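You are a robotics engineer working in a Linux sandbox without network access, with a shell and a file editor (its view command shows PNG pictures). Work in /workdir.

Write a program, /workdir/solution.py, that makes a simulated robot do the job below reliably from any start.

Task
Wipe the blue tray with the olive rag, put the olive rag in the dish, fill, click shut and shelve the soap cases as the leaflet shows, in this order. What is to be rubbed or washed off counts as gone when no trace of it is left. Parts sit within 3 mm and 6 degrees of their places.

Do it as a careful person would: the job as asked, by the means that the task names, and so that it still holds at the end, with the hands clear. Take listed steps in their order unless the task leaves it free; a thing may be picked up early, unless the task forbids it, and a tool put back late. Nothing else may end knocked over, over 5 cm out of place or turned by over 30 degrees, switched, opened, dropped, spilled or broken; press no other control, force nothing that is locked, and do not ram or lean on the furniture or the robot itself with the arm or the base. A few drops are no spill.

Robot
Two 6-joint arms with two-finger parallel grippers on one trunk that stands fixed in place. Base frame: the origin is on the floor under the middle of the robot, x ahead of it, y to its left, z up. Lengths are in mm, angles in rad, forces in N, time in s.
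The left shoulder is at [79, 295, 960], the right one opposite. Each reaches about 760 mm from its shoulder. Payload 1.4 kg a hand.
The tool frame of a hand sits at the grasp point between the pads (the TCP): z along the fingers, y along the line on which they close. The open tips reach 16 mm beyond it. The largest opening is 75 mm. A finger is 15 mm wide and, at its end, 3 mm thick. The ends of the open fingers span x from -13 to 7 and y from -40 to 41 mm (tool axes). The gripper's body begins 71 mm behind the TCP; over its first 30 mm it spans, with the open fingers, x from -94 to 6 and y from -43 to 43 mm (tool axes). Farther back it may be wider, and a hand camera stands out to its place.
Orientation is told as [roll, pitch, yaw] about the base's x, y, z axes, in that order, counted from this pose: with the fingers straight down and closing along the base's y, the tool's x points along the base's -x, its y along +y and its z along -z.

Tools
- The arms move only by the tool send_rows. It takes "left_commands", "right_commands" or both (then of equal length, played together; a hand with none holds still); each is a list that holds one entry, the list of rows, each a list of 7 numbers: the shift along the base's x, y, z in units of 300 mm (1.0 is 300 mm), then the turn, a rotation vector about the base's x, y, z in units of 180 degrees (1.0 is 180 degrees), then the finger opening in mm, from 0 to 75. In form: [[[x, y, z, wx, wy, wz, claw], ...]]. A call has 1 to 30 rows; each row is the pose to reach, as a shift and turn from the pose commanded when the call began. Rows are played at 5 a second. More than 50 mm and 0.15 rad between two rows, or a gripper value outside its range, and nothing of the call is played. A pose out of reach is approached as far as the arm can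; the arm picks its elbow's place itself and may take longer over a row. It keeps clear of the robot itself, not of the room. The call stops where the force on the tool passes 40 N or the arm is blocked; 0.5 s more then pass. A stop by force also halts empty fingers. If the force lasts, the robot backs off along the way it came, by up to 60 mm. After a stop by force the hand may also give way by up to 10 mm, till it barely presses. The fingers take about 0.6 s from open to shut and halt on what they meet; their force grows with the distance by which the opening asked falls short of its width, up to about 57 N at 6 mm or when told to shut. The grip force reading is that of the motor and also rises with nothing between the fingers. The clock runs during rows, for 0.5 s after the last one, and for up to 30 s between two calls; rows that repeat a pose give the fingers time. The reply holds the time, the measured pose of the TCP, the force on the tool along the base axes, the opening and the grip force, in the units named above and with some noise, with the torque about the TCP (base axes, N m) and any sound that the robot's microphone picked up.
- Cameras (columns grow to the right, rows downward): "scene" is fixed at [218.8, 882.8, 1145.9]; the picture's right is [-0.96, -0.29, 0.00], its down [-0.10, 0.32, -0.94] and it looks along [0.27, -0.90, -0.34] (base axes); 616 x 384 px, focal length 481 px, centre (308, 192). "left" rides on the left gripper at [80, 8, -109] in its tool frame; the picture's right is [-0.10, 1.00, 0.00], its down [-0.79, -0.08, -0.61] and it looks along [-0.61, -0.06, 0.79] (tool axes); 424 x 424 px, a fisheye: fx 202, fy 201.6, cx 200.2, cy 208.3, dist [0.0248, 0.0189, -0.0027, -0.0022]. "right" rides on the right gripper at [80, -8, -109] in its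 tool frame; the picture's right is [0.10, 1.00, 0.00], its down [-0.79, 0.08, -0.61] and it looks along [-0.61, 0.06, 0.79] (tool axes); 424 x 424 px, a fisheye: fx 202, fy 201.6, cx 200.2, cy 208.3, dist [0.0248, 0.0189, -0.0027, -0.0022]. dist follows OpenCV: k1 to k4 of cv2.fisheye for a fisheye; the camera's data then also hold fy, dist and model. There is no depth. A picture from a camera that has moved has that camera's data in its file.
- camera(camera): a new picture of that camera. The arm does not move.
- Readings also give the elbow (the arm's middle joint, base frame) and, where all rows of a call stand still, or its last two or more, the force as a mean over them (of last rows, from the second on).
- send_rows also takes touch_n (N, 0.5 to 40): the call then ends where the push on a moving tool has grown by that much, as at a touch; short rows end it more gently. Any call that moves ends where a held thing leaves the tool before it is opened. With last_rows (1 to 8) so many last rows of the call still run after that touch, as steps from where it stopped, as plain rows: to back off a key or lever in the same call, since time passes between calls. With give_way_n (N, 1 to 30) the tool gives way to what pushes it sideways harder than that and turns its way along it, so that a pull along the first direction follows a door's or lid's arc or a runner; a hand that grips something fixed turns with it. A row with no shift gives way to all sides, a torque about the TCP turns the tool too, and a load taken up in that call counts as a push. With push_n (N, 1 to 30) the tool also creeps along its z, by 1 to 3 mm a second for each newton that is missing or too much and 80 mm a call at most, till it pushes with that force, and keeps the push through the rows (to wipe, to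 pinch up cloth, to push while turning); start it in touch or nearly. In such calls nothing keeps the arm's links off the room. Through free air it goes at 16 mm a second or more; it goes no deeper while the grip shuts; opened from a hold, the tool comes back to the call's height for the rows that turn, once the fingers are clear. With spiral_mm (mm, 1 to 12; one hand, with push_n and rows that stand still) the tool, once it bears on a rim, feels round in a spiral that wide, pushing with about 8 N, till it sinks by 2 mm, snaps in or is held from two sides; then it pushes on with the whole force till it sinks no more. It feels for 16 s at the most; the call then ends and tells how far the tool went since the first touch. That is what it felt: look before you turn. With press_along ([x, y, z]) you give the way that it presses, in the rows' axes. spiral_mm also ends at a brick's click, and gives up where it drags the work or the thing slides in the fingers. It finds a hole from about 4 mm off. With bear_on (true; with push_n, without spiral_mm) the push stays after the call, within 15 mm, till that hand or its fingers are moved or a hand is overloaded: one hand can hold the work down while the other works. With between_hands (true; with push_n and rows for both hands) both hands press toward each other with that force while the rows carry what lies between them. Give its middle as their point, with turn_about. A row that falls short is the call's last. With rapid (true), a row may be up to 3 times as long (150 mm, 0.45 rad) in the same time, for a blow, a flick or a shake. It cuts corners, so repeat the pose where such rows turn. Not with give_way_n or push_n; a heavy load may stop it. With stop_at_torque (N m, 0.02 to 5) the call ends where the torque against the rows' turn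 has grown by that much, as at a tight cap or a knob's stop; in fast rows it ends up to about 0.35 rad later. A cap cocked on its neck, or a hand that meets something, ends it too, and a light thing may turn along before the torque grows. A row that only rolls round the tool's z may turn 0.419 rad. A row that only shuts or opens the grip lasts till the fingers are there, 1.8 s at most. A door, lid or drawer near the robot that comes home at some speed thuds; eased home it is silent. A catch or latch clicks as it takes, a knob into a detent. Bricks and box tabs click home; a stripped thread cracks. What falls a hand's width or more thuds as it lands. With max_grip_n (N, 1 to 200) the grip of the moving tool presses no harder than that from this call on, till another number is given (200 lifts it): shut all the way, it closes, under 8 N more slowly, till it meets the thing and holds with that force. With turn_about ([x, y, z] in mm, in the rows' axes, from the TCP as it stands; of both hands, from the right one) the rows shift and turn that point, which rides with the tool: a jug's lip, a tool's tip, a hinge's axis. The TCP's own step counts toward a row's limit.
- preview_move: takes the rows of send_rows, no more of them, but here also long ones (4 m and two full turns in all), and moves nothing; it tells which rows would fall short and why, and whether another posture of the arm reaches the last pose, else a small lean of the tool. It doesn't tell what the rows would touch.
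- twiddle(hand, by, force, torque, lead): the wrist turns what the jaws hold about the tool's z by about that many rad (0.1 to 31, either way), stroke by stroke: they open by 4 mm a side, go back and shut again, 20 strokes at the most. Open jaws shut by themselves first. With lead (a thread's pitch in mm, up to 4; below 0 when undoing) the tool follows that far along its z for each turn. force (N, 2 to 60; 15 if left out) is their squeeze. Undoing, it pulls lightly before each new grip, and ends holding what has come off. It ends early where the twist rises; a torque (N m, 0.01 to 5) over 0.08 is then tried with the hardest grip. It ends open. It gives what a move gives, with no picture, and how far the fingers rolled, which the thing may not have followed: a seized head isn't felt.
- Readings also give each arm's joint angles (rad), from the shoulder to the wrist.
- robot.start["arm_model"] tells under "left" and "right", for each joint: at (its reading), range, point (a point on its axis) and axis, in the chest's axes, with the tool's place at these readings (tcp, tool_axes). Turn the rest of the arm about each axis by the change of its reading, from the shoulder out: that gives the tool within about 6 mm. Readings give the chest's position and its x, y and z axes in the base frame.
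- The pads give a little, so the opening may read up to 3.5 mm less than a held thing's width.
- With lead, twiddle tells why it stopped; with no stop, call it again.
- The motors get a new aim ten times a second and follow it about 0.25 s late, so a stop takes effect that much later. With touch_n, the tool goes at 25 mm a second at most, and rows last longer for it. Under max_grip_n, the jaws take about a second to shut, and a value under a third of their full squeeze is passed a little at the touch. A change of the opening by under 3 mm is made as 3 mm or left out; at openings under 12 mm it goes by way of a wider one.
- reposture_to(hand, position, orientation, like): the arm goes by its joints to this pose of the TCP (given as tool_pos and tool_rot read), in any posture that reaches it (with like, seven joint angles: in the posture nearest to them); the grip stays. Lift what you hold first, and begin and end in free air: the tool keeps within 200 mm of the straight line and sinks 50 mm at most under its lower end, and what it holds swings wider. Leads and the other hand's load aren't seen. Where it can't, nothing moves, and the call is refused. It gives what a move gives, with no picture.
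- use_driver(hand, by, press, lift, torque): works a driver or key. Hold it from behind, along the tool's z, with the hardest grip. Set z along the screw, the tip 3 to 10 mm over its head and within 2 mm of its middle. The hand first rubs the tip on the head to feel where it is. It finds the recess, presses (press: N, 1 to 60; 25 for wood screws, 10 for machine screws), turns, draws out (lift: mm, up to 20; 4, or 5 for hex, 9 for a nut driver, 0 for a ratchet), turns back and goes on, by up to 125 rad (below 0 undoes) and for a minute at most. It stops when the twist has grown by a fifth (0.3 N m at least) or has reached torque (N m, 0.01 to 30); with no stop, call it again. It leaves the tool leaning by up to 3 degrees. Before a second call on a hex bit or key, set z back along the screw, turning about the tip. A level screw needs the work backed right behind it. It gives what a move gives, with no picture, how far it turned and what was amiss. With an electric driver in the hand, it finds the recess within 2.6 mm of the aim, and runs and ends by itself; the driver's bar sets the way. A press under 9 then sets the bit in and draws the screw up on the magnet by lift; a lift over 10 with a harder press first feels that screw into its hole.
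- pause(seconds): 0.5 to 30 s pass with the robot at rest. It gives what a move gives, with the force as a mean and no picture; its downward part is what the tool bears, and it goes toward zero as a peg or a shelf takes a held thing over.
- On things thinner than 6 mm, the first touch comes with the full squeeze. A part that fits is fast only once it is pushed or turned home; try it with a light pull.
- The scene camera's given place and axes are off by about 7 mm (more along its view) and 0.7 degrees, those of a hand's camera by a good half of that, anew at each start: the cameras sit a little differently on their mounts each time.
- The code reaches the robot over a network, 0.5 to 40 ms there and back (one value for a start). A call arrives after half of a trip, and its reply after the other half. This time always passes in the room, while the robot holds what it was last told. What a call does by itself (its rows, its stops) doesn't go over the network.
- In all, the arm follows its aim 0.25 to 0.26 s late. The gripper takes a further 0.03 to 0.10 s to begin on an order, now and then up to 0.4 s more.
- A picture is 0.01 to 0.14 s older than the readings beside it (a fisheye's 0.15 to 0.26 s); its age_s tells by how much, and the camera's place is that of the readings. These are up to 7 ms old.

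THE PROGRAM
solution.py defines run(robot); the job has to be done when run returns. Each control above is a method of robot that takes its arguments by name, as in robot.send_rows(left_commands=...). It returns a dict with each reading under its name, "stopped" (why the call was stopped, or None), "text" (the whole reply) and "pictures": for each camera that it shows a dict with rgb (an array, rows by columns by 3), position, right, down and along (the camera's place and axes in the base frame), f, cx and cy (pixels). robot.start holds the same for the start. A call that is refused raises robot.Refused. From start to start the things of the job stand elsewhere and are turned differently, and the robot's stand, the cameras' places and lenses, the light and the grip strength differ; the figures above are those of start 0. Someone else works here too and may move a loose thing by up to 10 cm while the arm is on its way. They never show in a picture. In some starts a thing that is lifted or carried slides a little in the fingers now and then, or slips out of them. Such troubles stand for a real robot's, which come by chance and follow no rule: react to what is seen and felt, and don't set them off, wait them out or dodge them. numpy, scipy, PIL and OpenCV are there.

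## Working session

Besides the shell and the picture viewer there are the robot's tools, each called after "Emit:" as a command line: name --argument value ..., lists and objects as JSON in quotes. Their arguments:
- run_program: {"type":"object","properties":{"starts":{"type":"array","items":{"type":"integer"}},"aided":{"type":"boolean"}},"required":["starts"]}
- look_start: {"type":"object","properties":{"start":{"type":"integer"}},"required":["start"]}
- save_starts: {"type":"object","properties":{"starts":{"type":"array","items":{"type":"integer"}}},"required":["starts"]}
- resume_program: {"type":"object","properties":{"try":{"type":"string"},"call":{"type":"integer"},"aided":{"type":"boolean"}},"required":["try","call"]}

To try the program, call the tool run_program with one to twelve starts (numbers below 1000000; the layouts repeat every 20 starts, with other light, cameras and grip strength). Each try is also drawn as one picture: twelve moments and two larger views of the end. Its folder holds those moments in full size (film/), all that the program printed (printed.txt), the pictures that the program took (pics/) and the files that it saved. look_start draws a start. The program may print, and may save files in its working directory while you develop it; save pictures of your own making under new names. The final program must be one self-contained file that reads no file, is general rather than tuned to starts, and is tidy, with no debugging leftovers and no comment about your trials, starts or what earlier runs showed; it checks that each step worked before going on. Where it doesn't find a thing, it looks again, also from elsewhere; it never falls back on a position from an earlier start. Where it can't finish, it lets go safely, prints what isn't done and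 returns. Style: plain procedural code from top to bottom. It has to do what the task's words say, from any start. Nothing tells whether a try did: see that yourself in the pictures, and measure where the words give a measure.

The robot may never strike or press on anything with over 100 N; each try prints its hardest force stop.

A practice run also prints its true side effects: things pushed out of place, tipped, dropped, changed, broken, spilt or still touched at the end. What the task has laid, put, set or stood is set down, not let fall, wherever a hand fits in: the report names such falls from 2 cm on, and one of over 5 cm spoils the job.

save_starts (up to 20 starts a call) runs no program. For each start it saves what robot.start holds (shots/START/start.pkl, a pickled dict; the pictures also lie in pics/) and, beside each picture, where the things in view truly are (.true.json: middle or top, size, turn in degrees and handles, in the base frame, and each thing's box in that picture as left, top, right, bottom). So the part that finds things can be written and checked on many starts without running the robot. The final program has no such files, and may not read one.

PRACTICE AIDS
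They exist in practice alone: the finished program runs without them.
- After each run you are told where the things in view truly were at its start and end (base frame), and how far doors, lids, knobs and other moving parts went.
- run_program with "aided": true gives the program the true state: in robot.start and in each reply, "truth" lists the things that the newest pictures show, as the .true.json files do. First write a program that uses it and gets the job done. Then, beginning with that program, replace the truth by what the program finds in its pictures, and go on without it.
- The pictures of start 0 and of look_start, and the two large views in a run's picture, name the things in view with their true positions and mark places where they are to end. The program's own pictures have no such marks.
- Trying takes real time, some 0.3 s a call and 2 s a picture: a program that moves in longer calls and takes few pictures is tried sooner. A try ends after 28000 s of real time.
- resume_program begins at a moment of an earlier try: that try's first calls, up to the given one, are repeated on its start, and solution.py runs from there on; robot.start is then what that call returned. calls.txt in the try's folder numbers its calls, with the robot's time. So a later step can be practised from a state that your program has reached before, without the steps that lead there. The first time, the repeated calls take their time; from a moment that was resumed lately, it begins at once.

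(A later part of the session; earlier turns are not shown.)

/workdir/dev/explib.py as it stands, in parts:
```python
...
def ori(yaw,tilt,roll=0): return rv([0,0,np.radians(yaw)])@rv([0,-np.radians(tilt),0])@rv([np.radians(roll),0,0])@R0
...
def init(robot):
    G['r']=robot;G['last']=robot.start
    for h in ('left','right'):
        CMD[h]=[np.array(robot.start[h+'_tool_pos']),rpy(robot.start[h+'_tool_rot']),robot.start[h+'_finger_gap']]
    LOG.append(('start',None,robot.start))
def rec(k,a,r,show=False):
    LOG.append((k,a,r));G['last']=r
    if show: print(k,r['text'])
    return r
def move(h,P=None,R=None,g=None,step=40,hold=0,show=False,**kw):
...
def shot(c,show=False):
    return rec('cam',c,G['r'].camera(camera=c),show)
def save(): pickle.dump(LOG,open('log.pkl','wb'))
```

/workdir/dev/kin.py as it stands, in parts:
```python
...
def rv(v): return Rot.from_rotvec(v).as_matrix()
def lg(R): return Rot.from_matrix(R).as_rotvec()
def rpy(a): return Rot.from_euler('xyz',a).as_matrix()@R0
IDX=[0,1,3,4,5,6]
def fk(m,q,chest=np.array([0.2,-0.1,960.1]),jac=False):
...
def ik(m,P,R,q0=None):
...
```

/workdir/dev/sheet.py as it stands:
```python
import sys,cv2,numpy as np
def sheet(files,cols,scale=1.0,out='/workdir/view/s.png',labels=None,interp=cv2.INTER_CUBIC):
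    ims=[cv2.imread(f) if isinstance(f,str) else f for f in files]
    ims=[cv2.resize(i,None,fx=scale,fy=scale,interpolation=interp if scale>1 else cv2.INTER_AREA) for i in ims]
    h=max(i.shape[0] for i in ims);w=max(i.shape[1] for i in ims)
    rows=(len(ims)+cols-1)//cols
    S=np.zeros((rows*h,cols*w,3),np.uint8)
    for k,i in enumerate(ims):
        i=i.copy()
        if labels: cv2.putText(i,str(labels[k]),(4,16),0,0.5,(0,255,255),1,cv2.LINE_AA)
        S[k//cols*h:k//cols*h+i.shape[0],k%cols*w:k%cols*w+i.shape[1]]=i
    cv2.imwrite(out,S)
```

View /workdir/view/a.png

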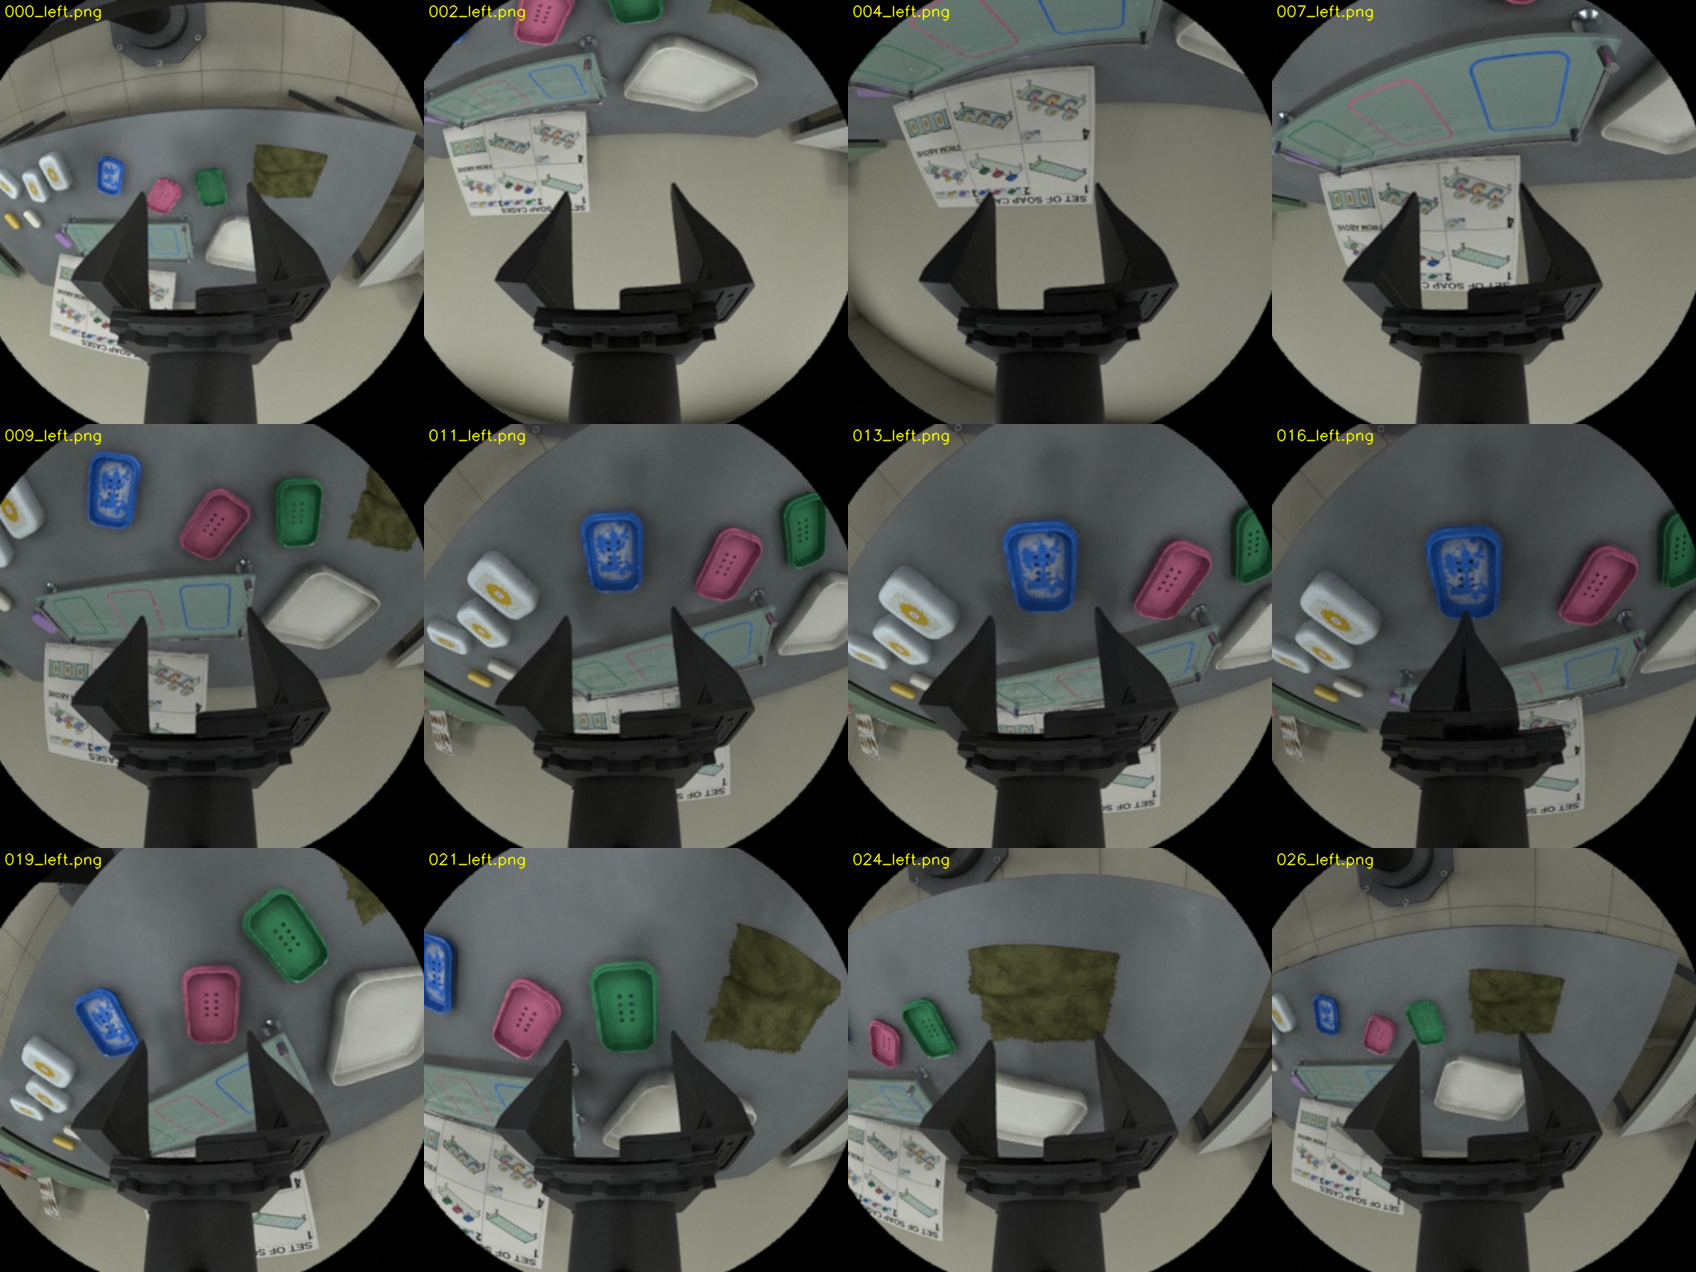

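View /workdir/view/b.png

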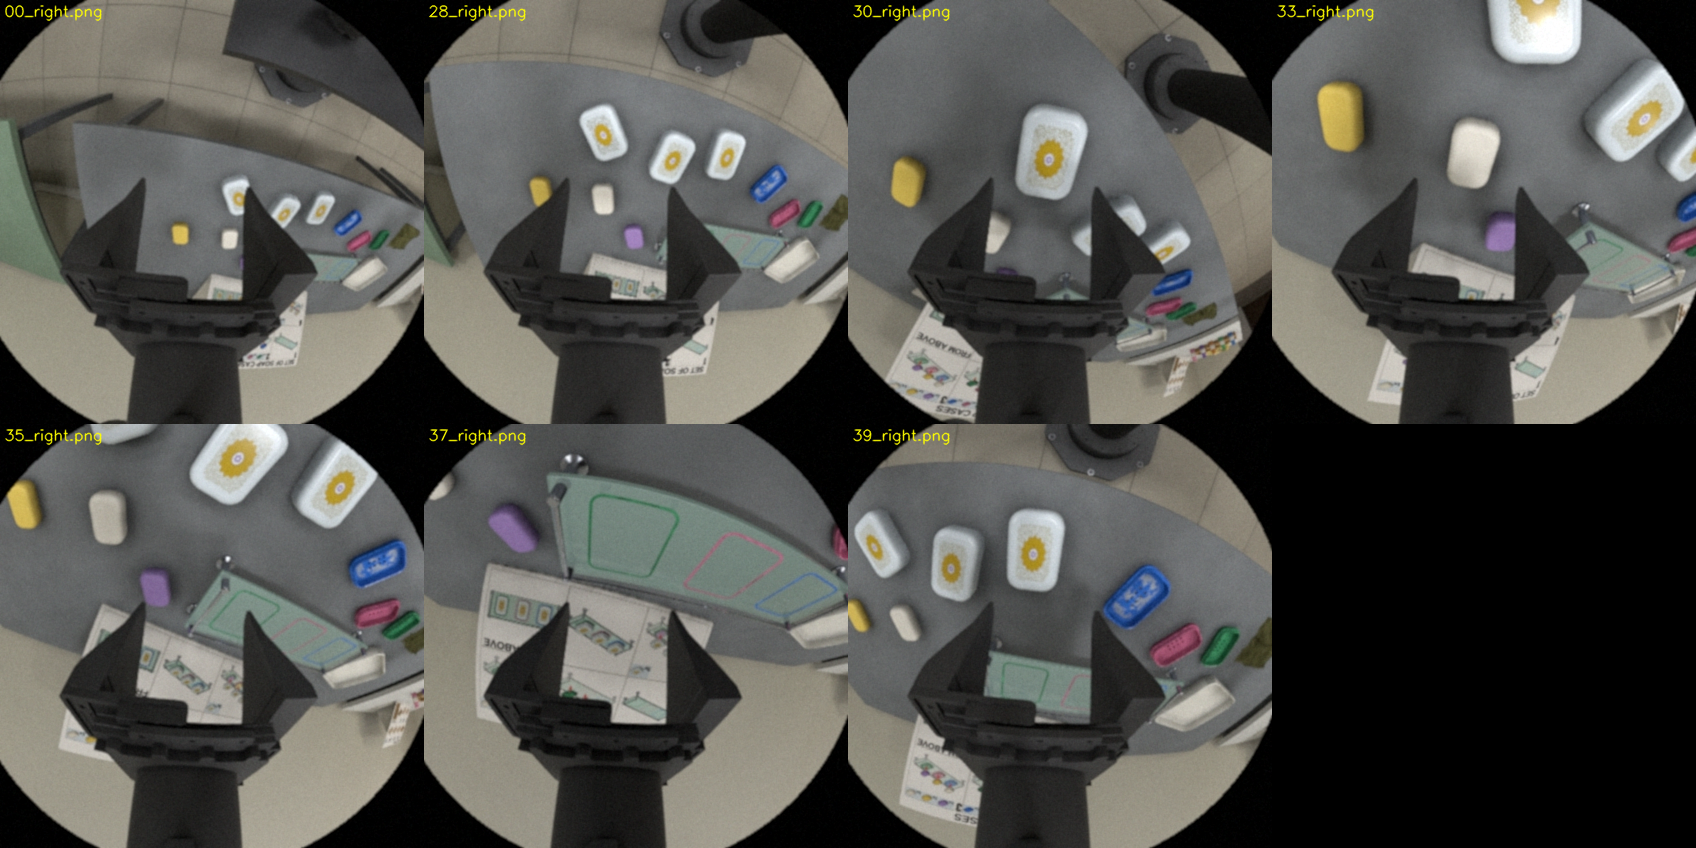

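View /workdir/runs/003_start0/film.png

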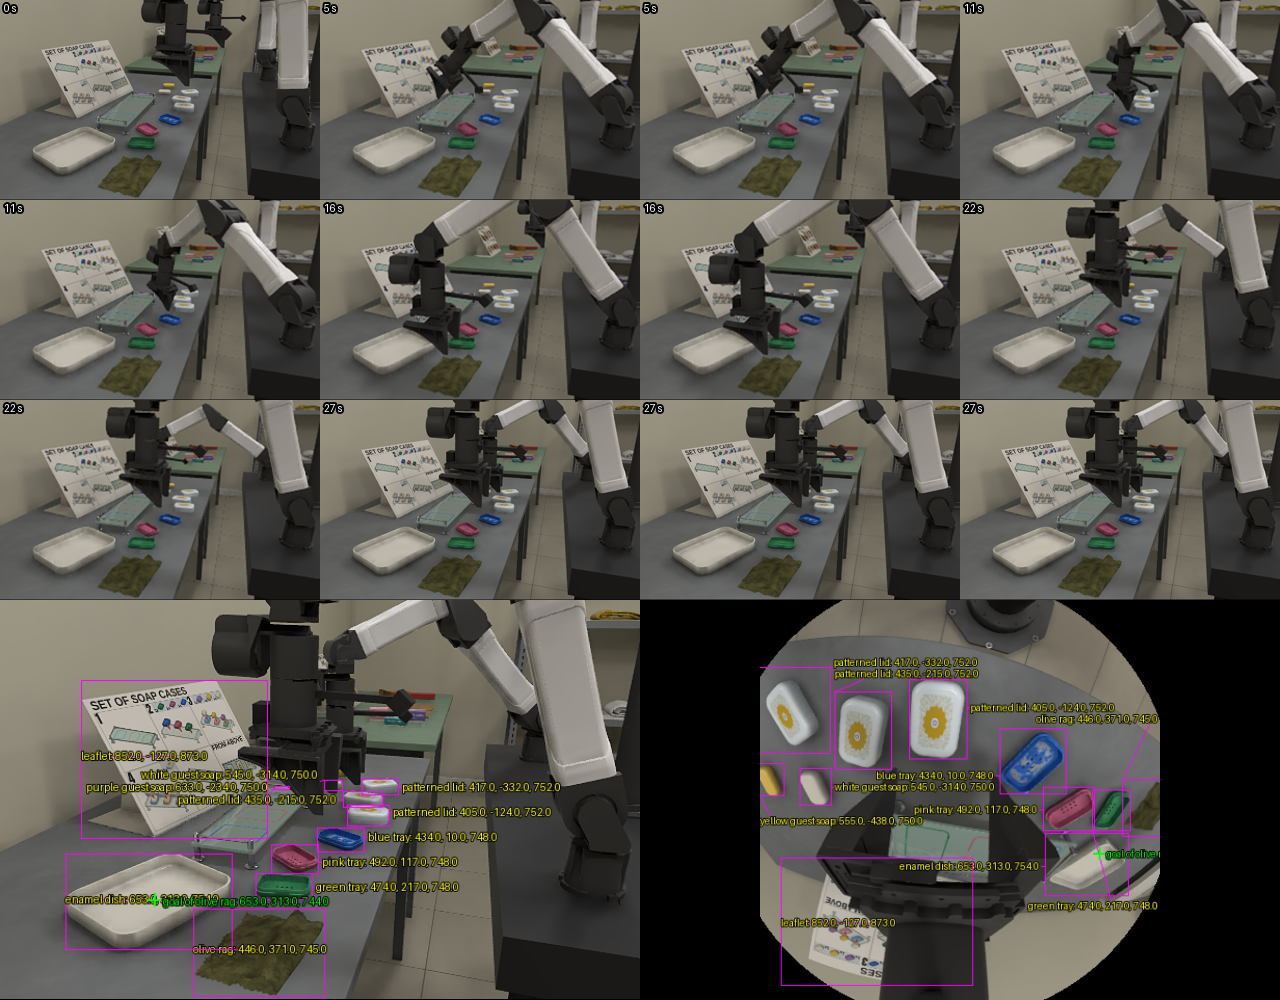

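```bash
cd /workdir/dev; python3 -c "
from sheet import *
p='../runs/003_start0/pics/'
a=cv2.imread(p+'004_left.png')[55:215,35:255][::-1,::-1]
b=cv2.imread('../shots/16/pics/000_scene.png')[80:300,400:616]
c=cv2.imread('../shots/8/pics/000_scene.png')[45:215,185:390]
d=cv2.imread('../shots/4/pics/000_scene.png')[80:255,25:245]
sheet([a,b,c,d],2,4,'../view/a.png')
a=cv2.imread(p+'013_left.png')[80:200,130:250]
b=cv2.imread(p+'021_left.png')[100:220,140:260]
c=cv2.imread(p+'030_right.png')[90:210,140:260]
d=cv2.imread(p+'033_right.png')[40:200,290:424]
e=cv2.imread(p+'033_right.png')[70:200,20:150]
f=cv2.imread(p+'021_left.png')[110:230,40:160]
sheet([a,b,c,d,e,f],3,4.5,'../view/b.png')
"
```

```text
(no output)
```

View /workdir/view/a.png

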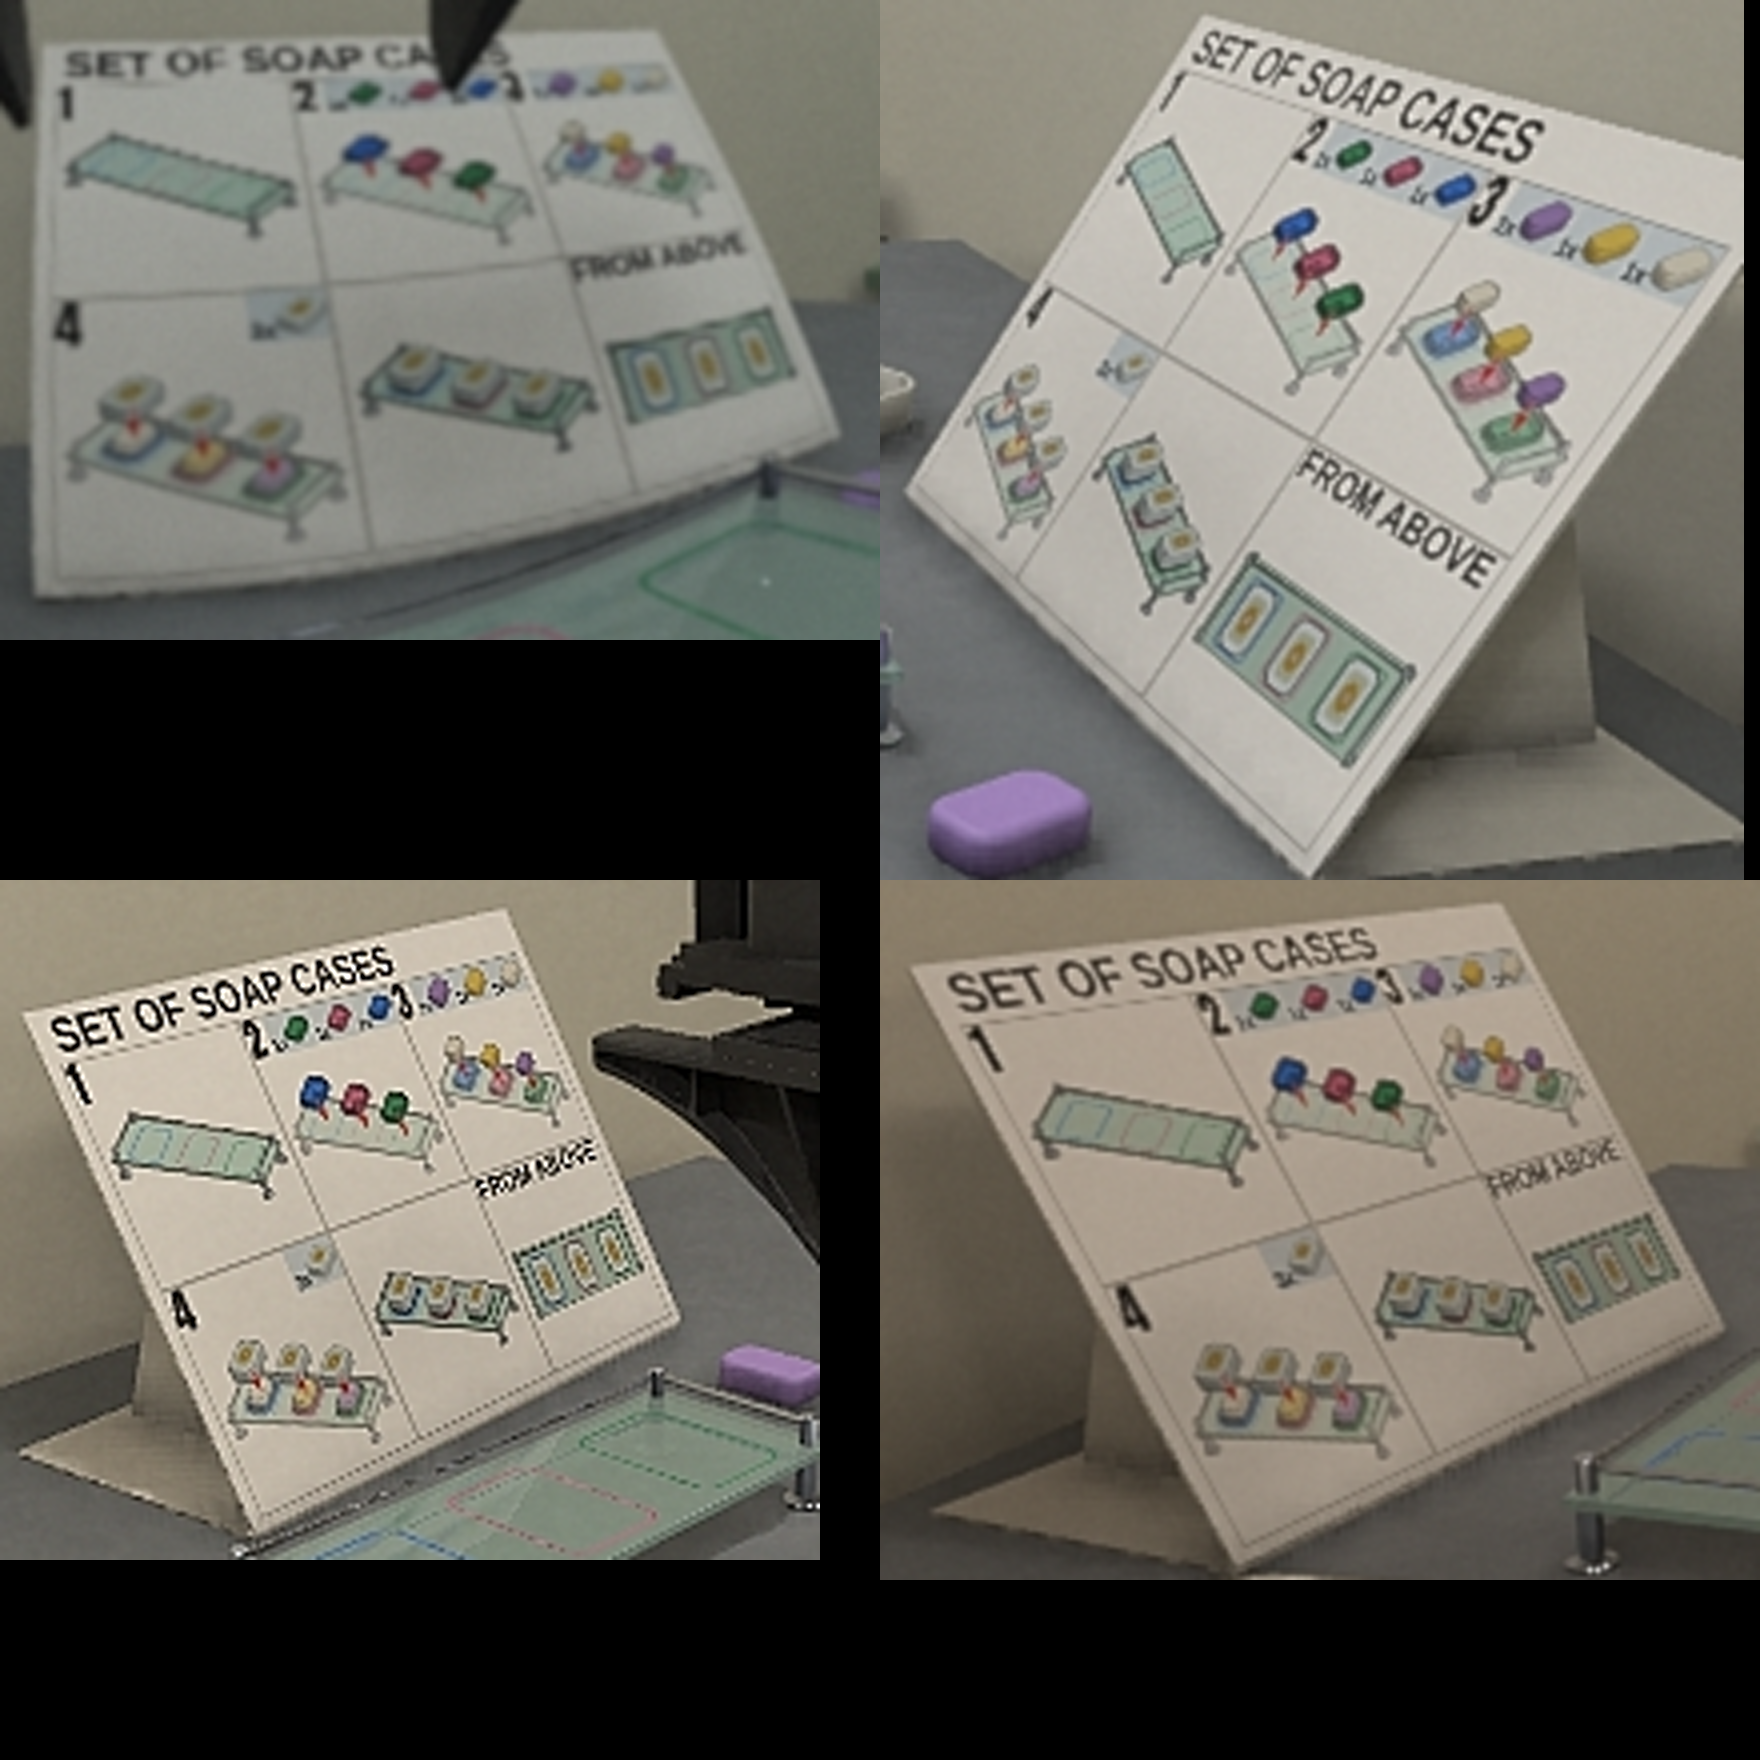

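View /workdir/view/b.png

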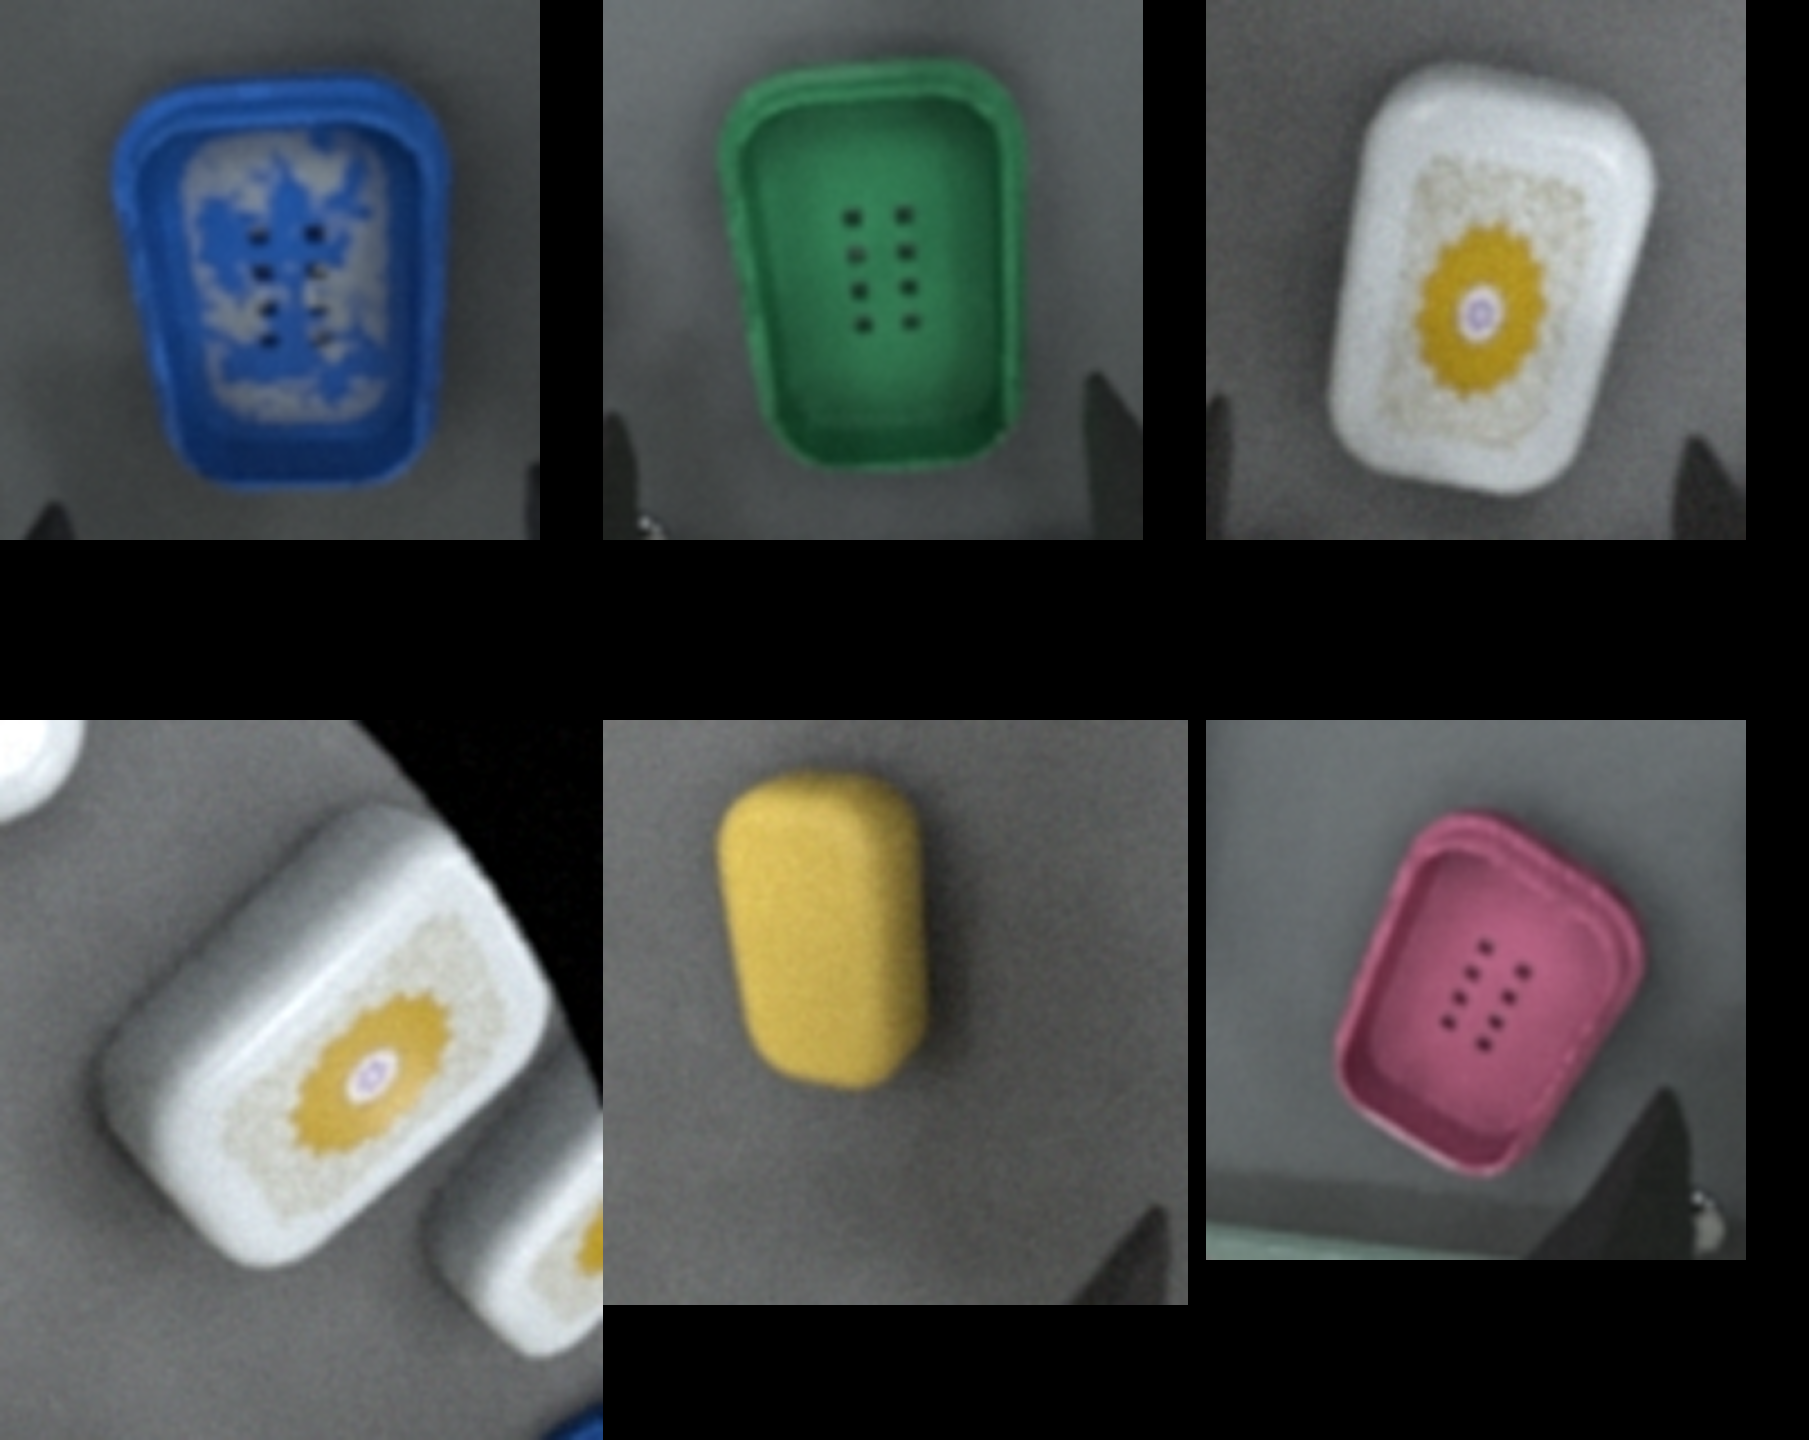

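```bash
cd /workdir/dev; cat > geo.py <<'E'
import numpy as np, cv2, pickle
from kin import *
np.set_printoptions(precision=2,suppress=True,linewidth=170)
def campose(p):
    R=np.array([p['right'],p['down'],p['along']]).T
    U,_,V=np.linalg.svd(R)
    return np.array(p['position'],float),U@V
def projc(p,X):
    if 'dist' in p:
        r=np.hypot(X[...,0],X[...,1])+1e-9;th=np.arctan2(r,X[...,2]);k=p['dist'];t2=th*th
        d=th*(1+t2*(k[0]+t2*(k[1]+t2*(k[2]+t2*k[3]))))/r
        return np.stack([p['cx']+p['f']*d*X[...,0],p['cy']+p['fy']*d*X[...,1]],-1)
    return np.stack([p['cx']+p['f']*X[...,0]/X[...,2],p['cy']+p['f']*X[...,1]/X[...,2]],-1)
def proj(p,X,pose=None):
    c,R=pose or campose(p)
    return projc(p,(np.asarray(X,float)-c)@R)
def rrect(a,b,r,z,n=6,m=6):
    pts=[]
    cs=[(a-r,b-r),(-a+r,b-r),(-a+r,-b+r),(a-r,-b+r)]
    for k,(x,y) in enumerate(cs):
        t=np.linspace(k*np.pi/2,(k+1)*np.pi/2,n)
        arc=np.c_[x+r*np.cos(t),y+r*np.sin(t)]
        x2,y2=cs[(k+1)%4];nx=np.array([x2+r*np.cos(t[-1]),y2+r*np.sin(t[-1])])
        pts+=[arc,arc[-1]+(nx-arc[-1])*np.linspace(0,1,m+2)[1:-1,None]]
    P=np.vstack(pts);return np.c_[P,np.full(len(P),z)]
def loadlog(d): return pickle.load(open(f'/workdir/runs/{d}/log.pkl','rb'))
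def draw(im,uv,col,s=1,closed=True):
    cv2.polylines(im,[np.round(((uv+0.5)*s-0.5)*16).astype(np.int32)],closed,col,1,cv2.LINE_AA,4)
E
python3 - <<'E'
from geo import *
from sheet import *
L=loadlog('003_start0')
T=L[0][2]['truth']
ims=[]
for k,a,r in L:
    if k=='cam':
        p=r['pictures'][a];im=cv2.cvtColor(p['rgb'],cv2.COLOR_RGB2BGR).copy()
        for t in T:
            if 'foot_top_z' in t:
                for z in t['foot_top_z']:
                    X=rrect(t['size'][0]/2,t['size'][1]/2,12,z)@rv([0,0,np.radians(t['yaw'])]).T+[*t['centre'][:2],0]
                    draw(im,proj(p,X),(0,255,255))
        ims.append(im)
print(L[2][2].keys(), L[2][2]['truth'][:3])
sheet(ims[2:14],4,1,'../view/a.png')
m=L[0][2]['arm_model']
for k,a,r in L:
    if k=='move':
        h,P,R,g=a
        q=np.array(r[h+'_joint angles']);p,rr=fk(m[h],q)
        qc,e=ik(m[h],P,R,q)
        print(h,(p-r[h+'_tool_pos']),np.degrees(lg(rr@rpy(r[h+'_tool_rot']).T)),'q',q[IDX],'q-qc',1000*(q-qc)[IDX])
E
```

```text
dict_keys(['stopped', 'text', 'taken', 'truth', 'pictures']) [{'name': 'olive rag', 'centre': [446.0, 371.0, 745.0], 'corners': [[513.0, 446.0, 742.0], [398.0, 450.0, 742.0], [386.0, 297.0, 749.0], [503.0, 298.0, 745.0]], 'top_z': 761.0, 'own_corners': [[513.0, 446.0, 742.0], [503.0, 298.0, 745.0], [470.0, 293.0, 741.0], [499.0, 435.0, 756.0]], 'lies_open': 0.54}, {'name': 'blue tray', 'centre': [434.0, 10.0, 748.0], 'size': [56.0, 88.0, 16.0], 'yaw': -113.0, 'tilt': 0, 'foot_top_z': [740.0, 756.0]}, {'name': 'dish', 'top': [653.0, 313.0, 744.0], 'size': [194.0, 164.0], 'yaw': -111.0}]
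left [ 0.35 -0.28  0.58] [ 0.04 -0.14  0.02] q [ 0.32  0.01  2.19 -0.    1.83  0.2 ] q-qc [ -3.67   1.11 -10.16   4.37  -4.41   5.54]
left [ 0.03 -0.09  0.44] [-0.06 -0.03  0.04] q [ 0.46  0.59  1.61 -0.13  1.76  0.1 ] q-qc [  0.6  -10.5    2.55   6.29  10.26  10.81]
left [ 0.35 -0.11  0.24] [-0.02 -0.05  0.04] q [0.45 0.9  1.14 0.41 1.75 0.21] q-qc [  1.78 -11.96   4.34  -2.91   3.22  -3.96]
left [0.53 0.56 0.68] [ 0.06 -0.12  0.07] q [0.43 0.83 0.99 1.11 1.68 0.41] q-qc [ 1.9   8.04  7.76  1.91  5.91 -0.14]
left [ 0.02  0.04 -0.24] [ 0.07  0.07 -0.01] q [0.64 0.92 1.06 0.99 1.62 0.24] q-qc [ -5.71 -10.06  -1.03  11.09   3.48   4.31]
left [ 0.47  0.23 -0.12] [-0.04  0.02  0.06] q [0.64 0.96 1.13 0.87 1.62 0.25] q-qc [ -2.71 -13.24  -3.81   5.03   3.48   6.31]
left [ 0.31  0.21 -0.12] [0.   0.06 0.06] q [0.64 0.96 1.13 0.87 1.62 0.24] q-qc [ -2.71 -13.24  -3.81   5.03   3.48   4.31]
left [ 0.21 -0.3   0.47] [-0.18 -0.03  0.06] q [0.64 0.94 1.07 0.98 1.61 0.24] q-qc [-2.71 17.94 10.96 -0.91  1.48 -0.69]
left [ 0.28 -0.08 -0.11] [-0.02  0.05  0.06] q [ 0.44  1.04  0.86  1.24  1.58 -0.17] q-qc [  7.6  -17.74  23.96 -11.73   5.31  13.51]
left [ 0.32 -0.29 -0.19] [0.1  0.04 0.  ] q [0.17 0.93 1.19 1.04 1.58 0.32] q-qc [ 3.32 18.5  -9.38  6.37  7.31 -1.72]
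left [ 0.56 -0.32  0.73] [ 0.05 -0.06  0.  ] q [-0.17  0.71  1.4   1.03  1.57 -0.17] q-qc [ -1.85  18.72 -11.19  -5.04   3.31   0.19]
left [-0.05 -0.22 -0.11] [ 0.01  0.03 -0.11] q [-0.01  0.37  1.53  1.25  1.57 -0.01] q-qc [ -4.79  11.51   8.26 -12.27   0.31  -6.75]
right [ 0.05  0.05 -0.04] [-0.01 -0.04  0.06] q [ 0.    0.43  1.41  1.3   1.57 -0.  ] q-qc [ 1.64 -4.14 -2.49  5.02 -1.76 -2.36]
right [-0.3   0.03 -0.01] [0.06 0.01 0.  ] q [-0.02  0.61  1.7   0.82  1.57 -0.57] q-qc [  2.7  -11.17  -4.23   1.78  -1.75   6.2 ]
right [-0.06 -0.15 -0.41] [-0.02  0.06 -0.01] q [-0.02  0.99  1.05  0.93  1.53 -0.25] q-qc [ 0.27 -5.12 -2.83  3.63  2.91 -6.46]
right [ 0.04 -0.22 -0.19] [ 0.01  0.14 -0.1 ] q [ 0.21  0.69  1.32  0.8   1.56 -0.02] q-qc [ -5.01  24.95 -16.87   4.35  -6.36  -4.9 ]
right [ 0.02  0.22 -0.44] [ 0.01 -0.02 -0.06] q [0.39 0.92 1.05 0.59 1.78 0.33] q-qc [ -3.67  -9.17  -2.46  10.85 -13.14  -3.82]
right [ 0.31 -0.35  0.38] [-0.   -0.03  0.  ] q [0.46 0.78 1.24 1.13 1.58 0.46] q-qc [-3.15  8.83  2.96 -6.41  5.23 -3.15]
```

View /workdir/view/a.png

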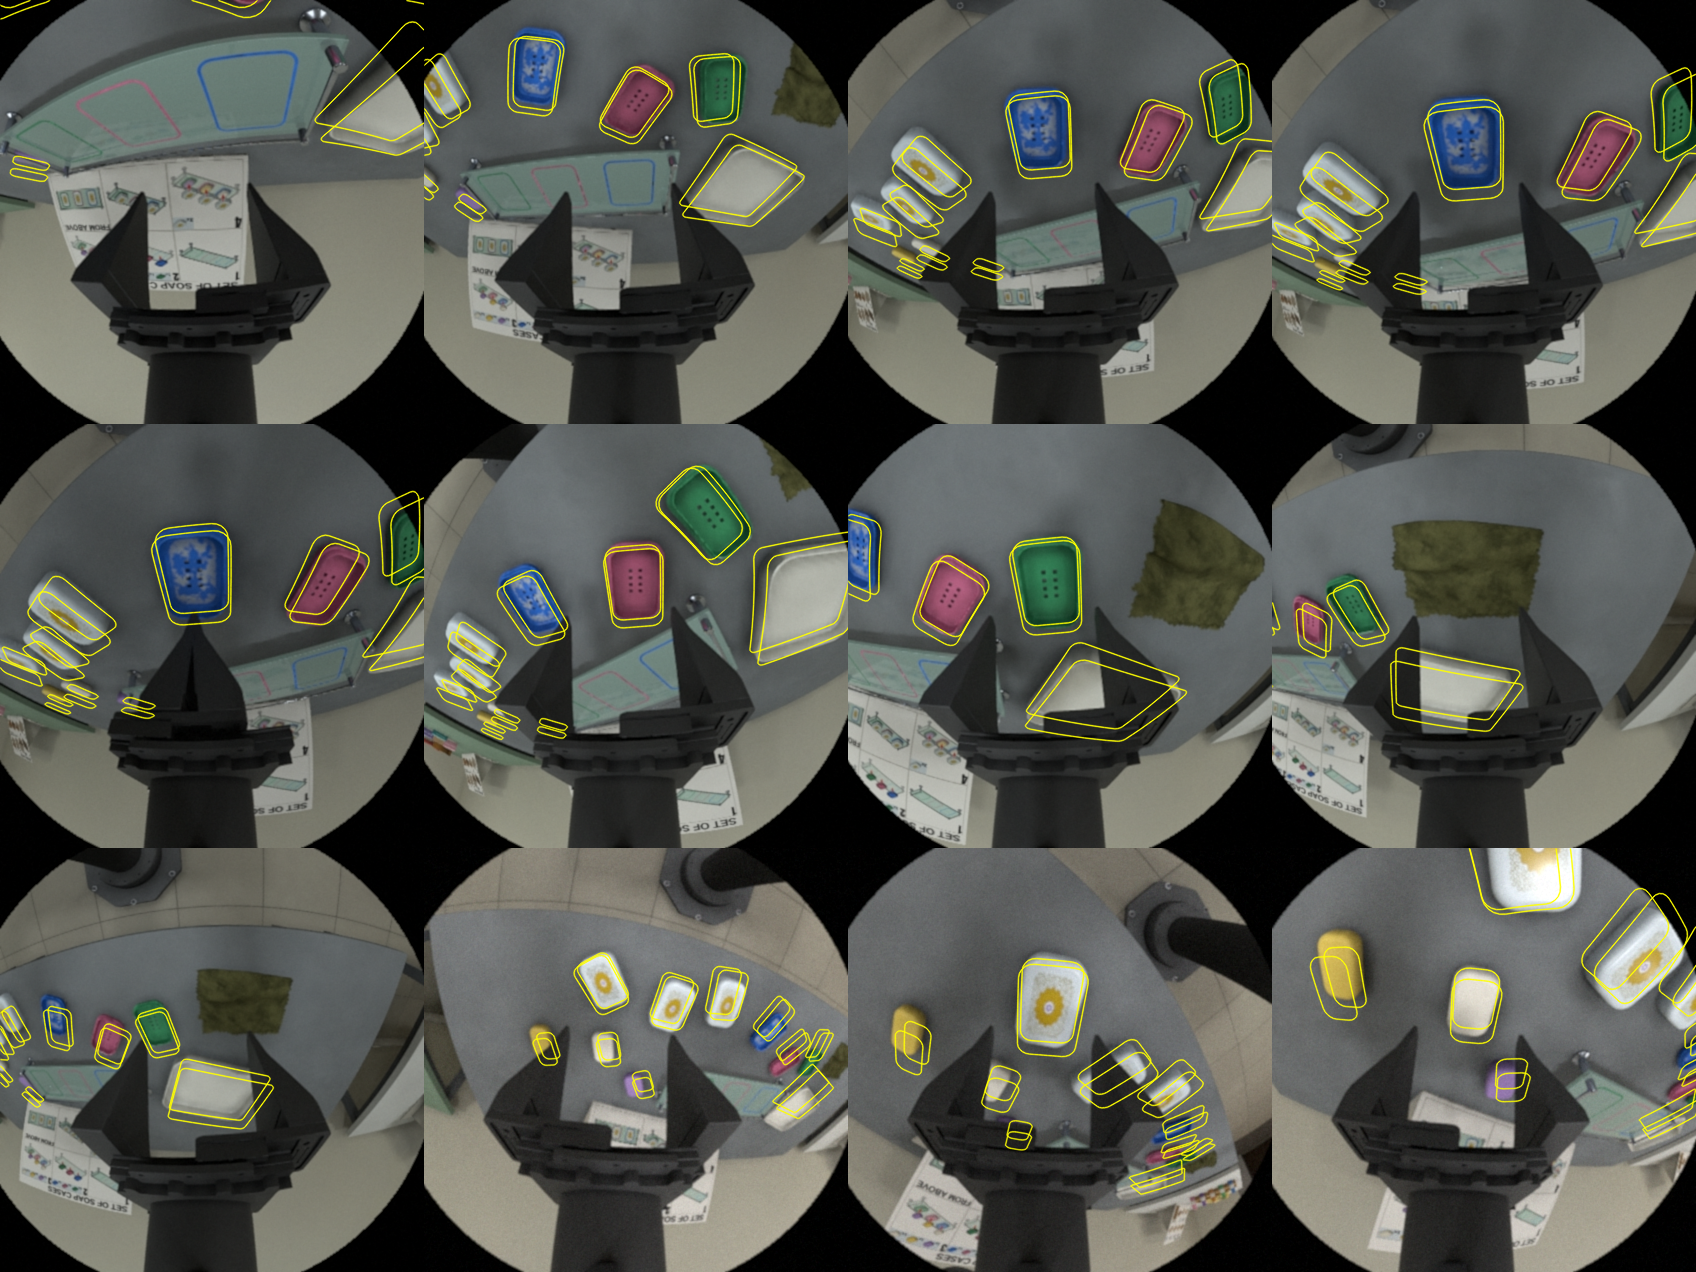

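```bash
cd /workdir; cat dev/explib.py > solution.py; cat >> solution.py <<'E'
def run(robot):
    init(robot)
    rng=np.random.default_rng(int(abs(robot.start['left_tool_pos'][1])*10))
    T=robot.start['truth']
    def pause(s=0.5):
        r=rec('pause',s,robot.pause(seconds=s));return r
    move('right',[280,-430,980],ori(0,0))
    for h,sg in (('left',1),('right',-1)):
        names=['blue tray','pink tray','green tray'] if h=='left' else ['patterned lid','white guest soap','yellow guest soap','blue tray']
        C=[t for t in T if t['name'] in names]
        for k in range(16):
            t=C[k%len(C)];c=np.array(t['centre'])
            tilt=rng.uniform(0,30)
            d=np.hypot(c[0]-60,c[1]-300*sg)
            tilt=max(tilt,(d-450)/4)
            yaw=np.degrees(np.arctan2(c[1]-300*sg,c[0]-60))*0.7+rng.uniform(-30,30)
            z=rng.uniform(825,930)
            P=[c[0]+rng.uniform(-30,20),c[1]+rng.uniform(-30,30),z]
            move(h,P,ori(yaw,tilt,rng.uniform(-8,8)),hold=2)
            shot(h)
            if k<2:
                for j in range(2):
                    r=pause();print('   settle',r[h+'_tool_pos'],r[h+'_joint angles'])
        P=[520,110*sg,900]
        move(h,P,ori(-15*sg,20),hold=2);shot(h)
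        P=[570,60*sg,860]
        move(h,P,ori(-10*sg,35),hold=2);shot(h)
        move(h,[330,330*sg,950],ori(0,0),hold=2);shot(h)
    shot('scene')
    move('right',[420,-200,880],ori(0,10),hold=2)
    for dz in [-2]*5+[2]*14+[-2]*12:
        move('right',CMD['right'][0]+[0,0,dz])
    save()
E
```

```text
(no output)
```

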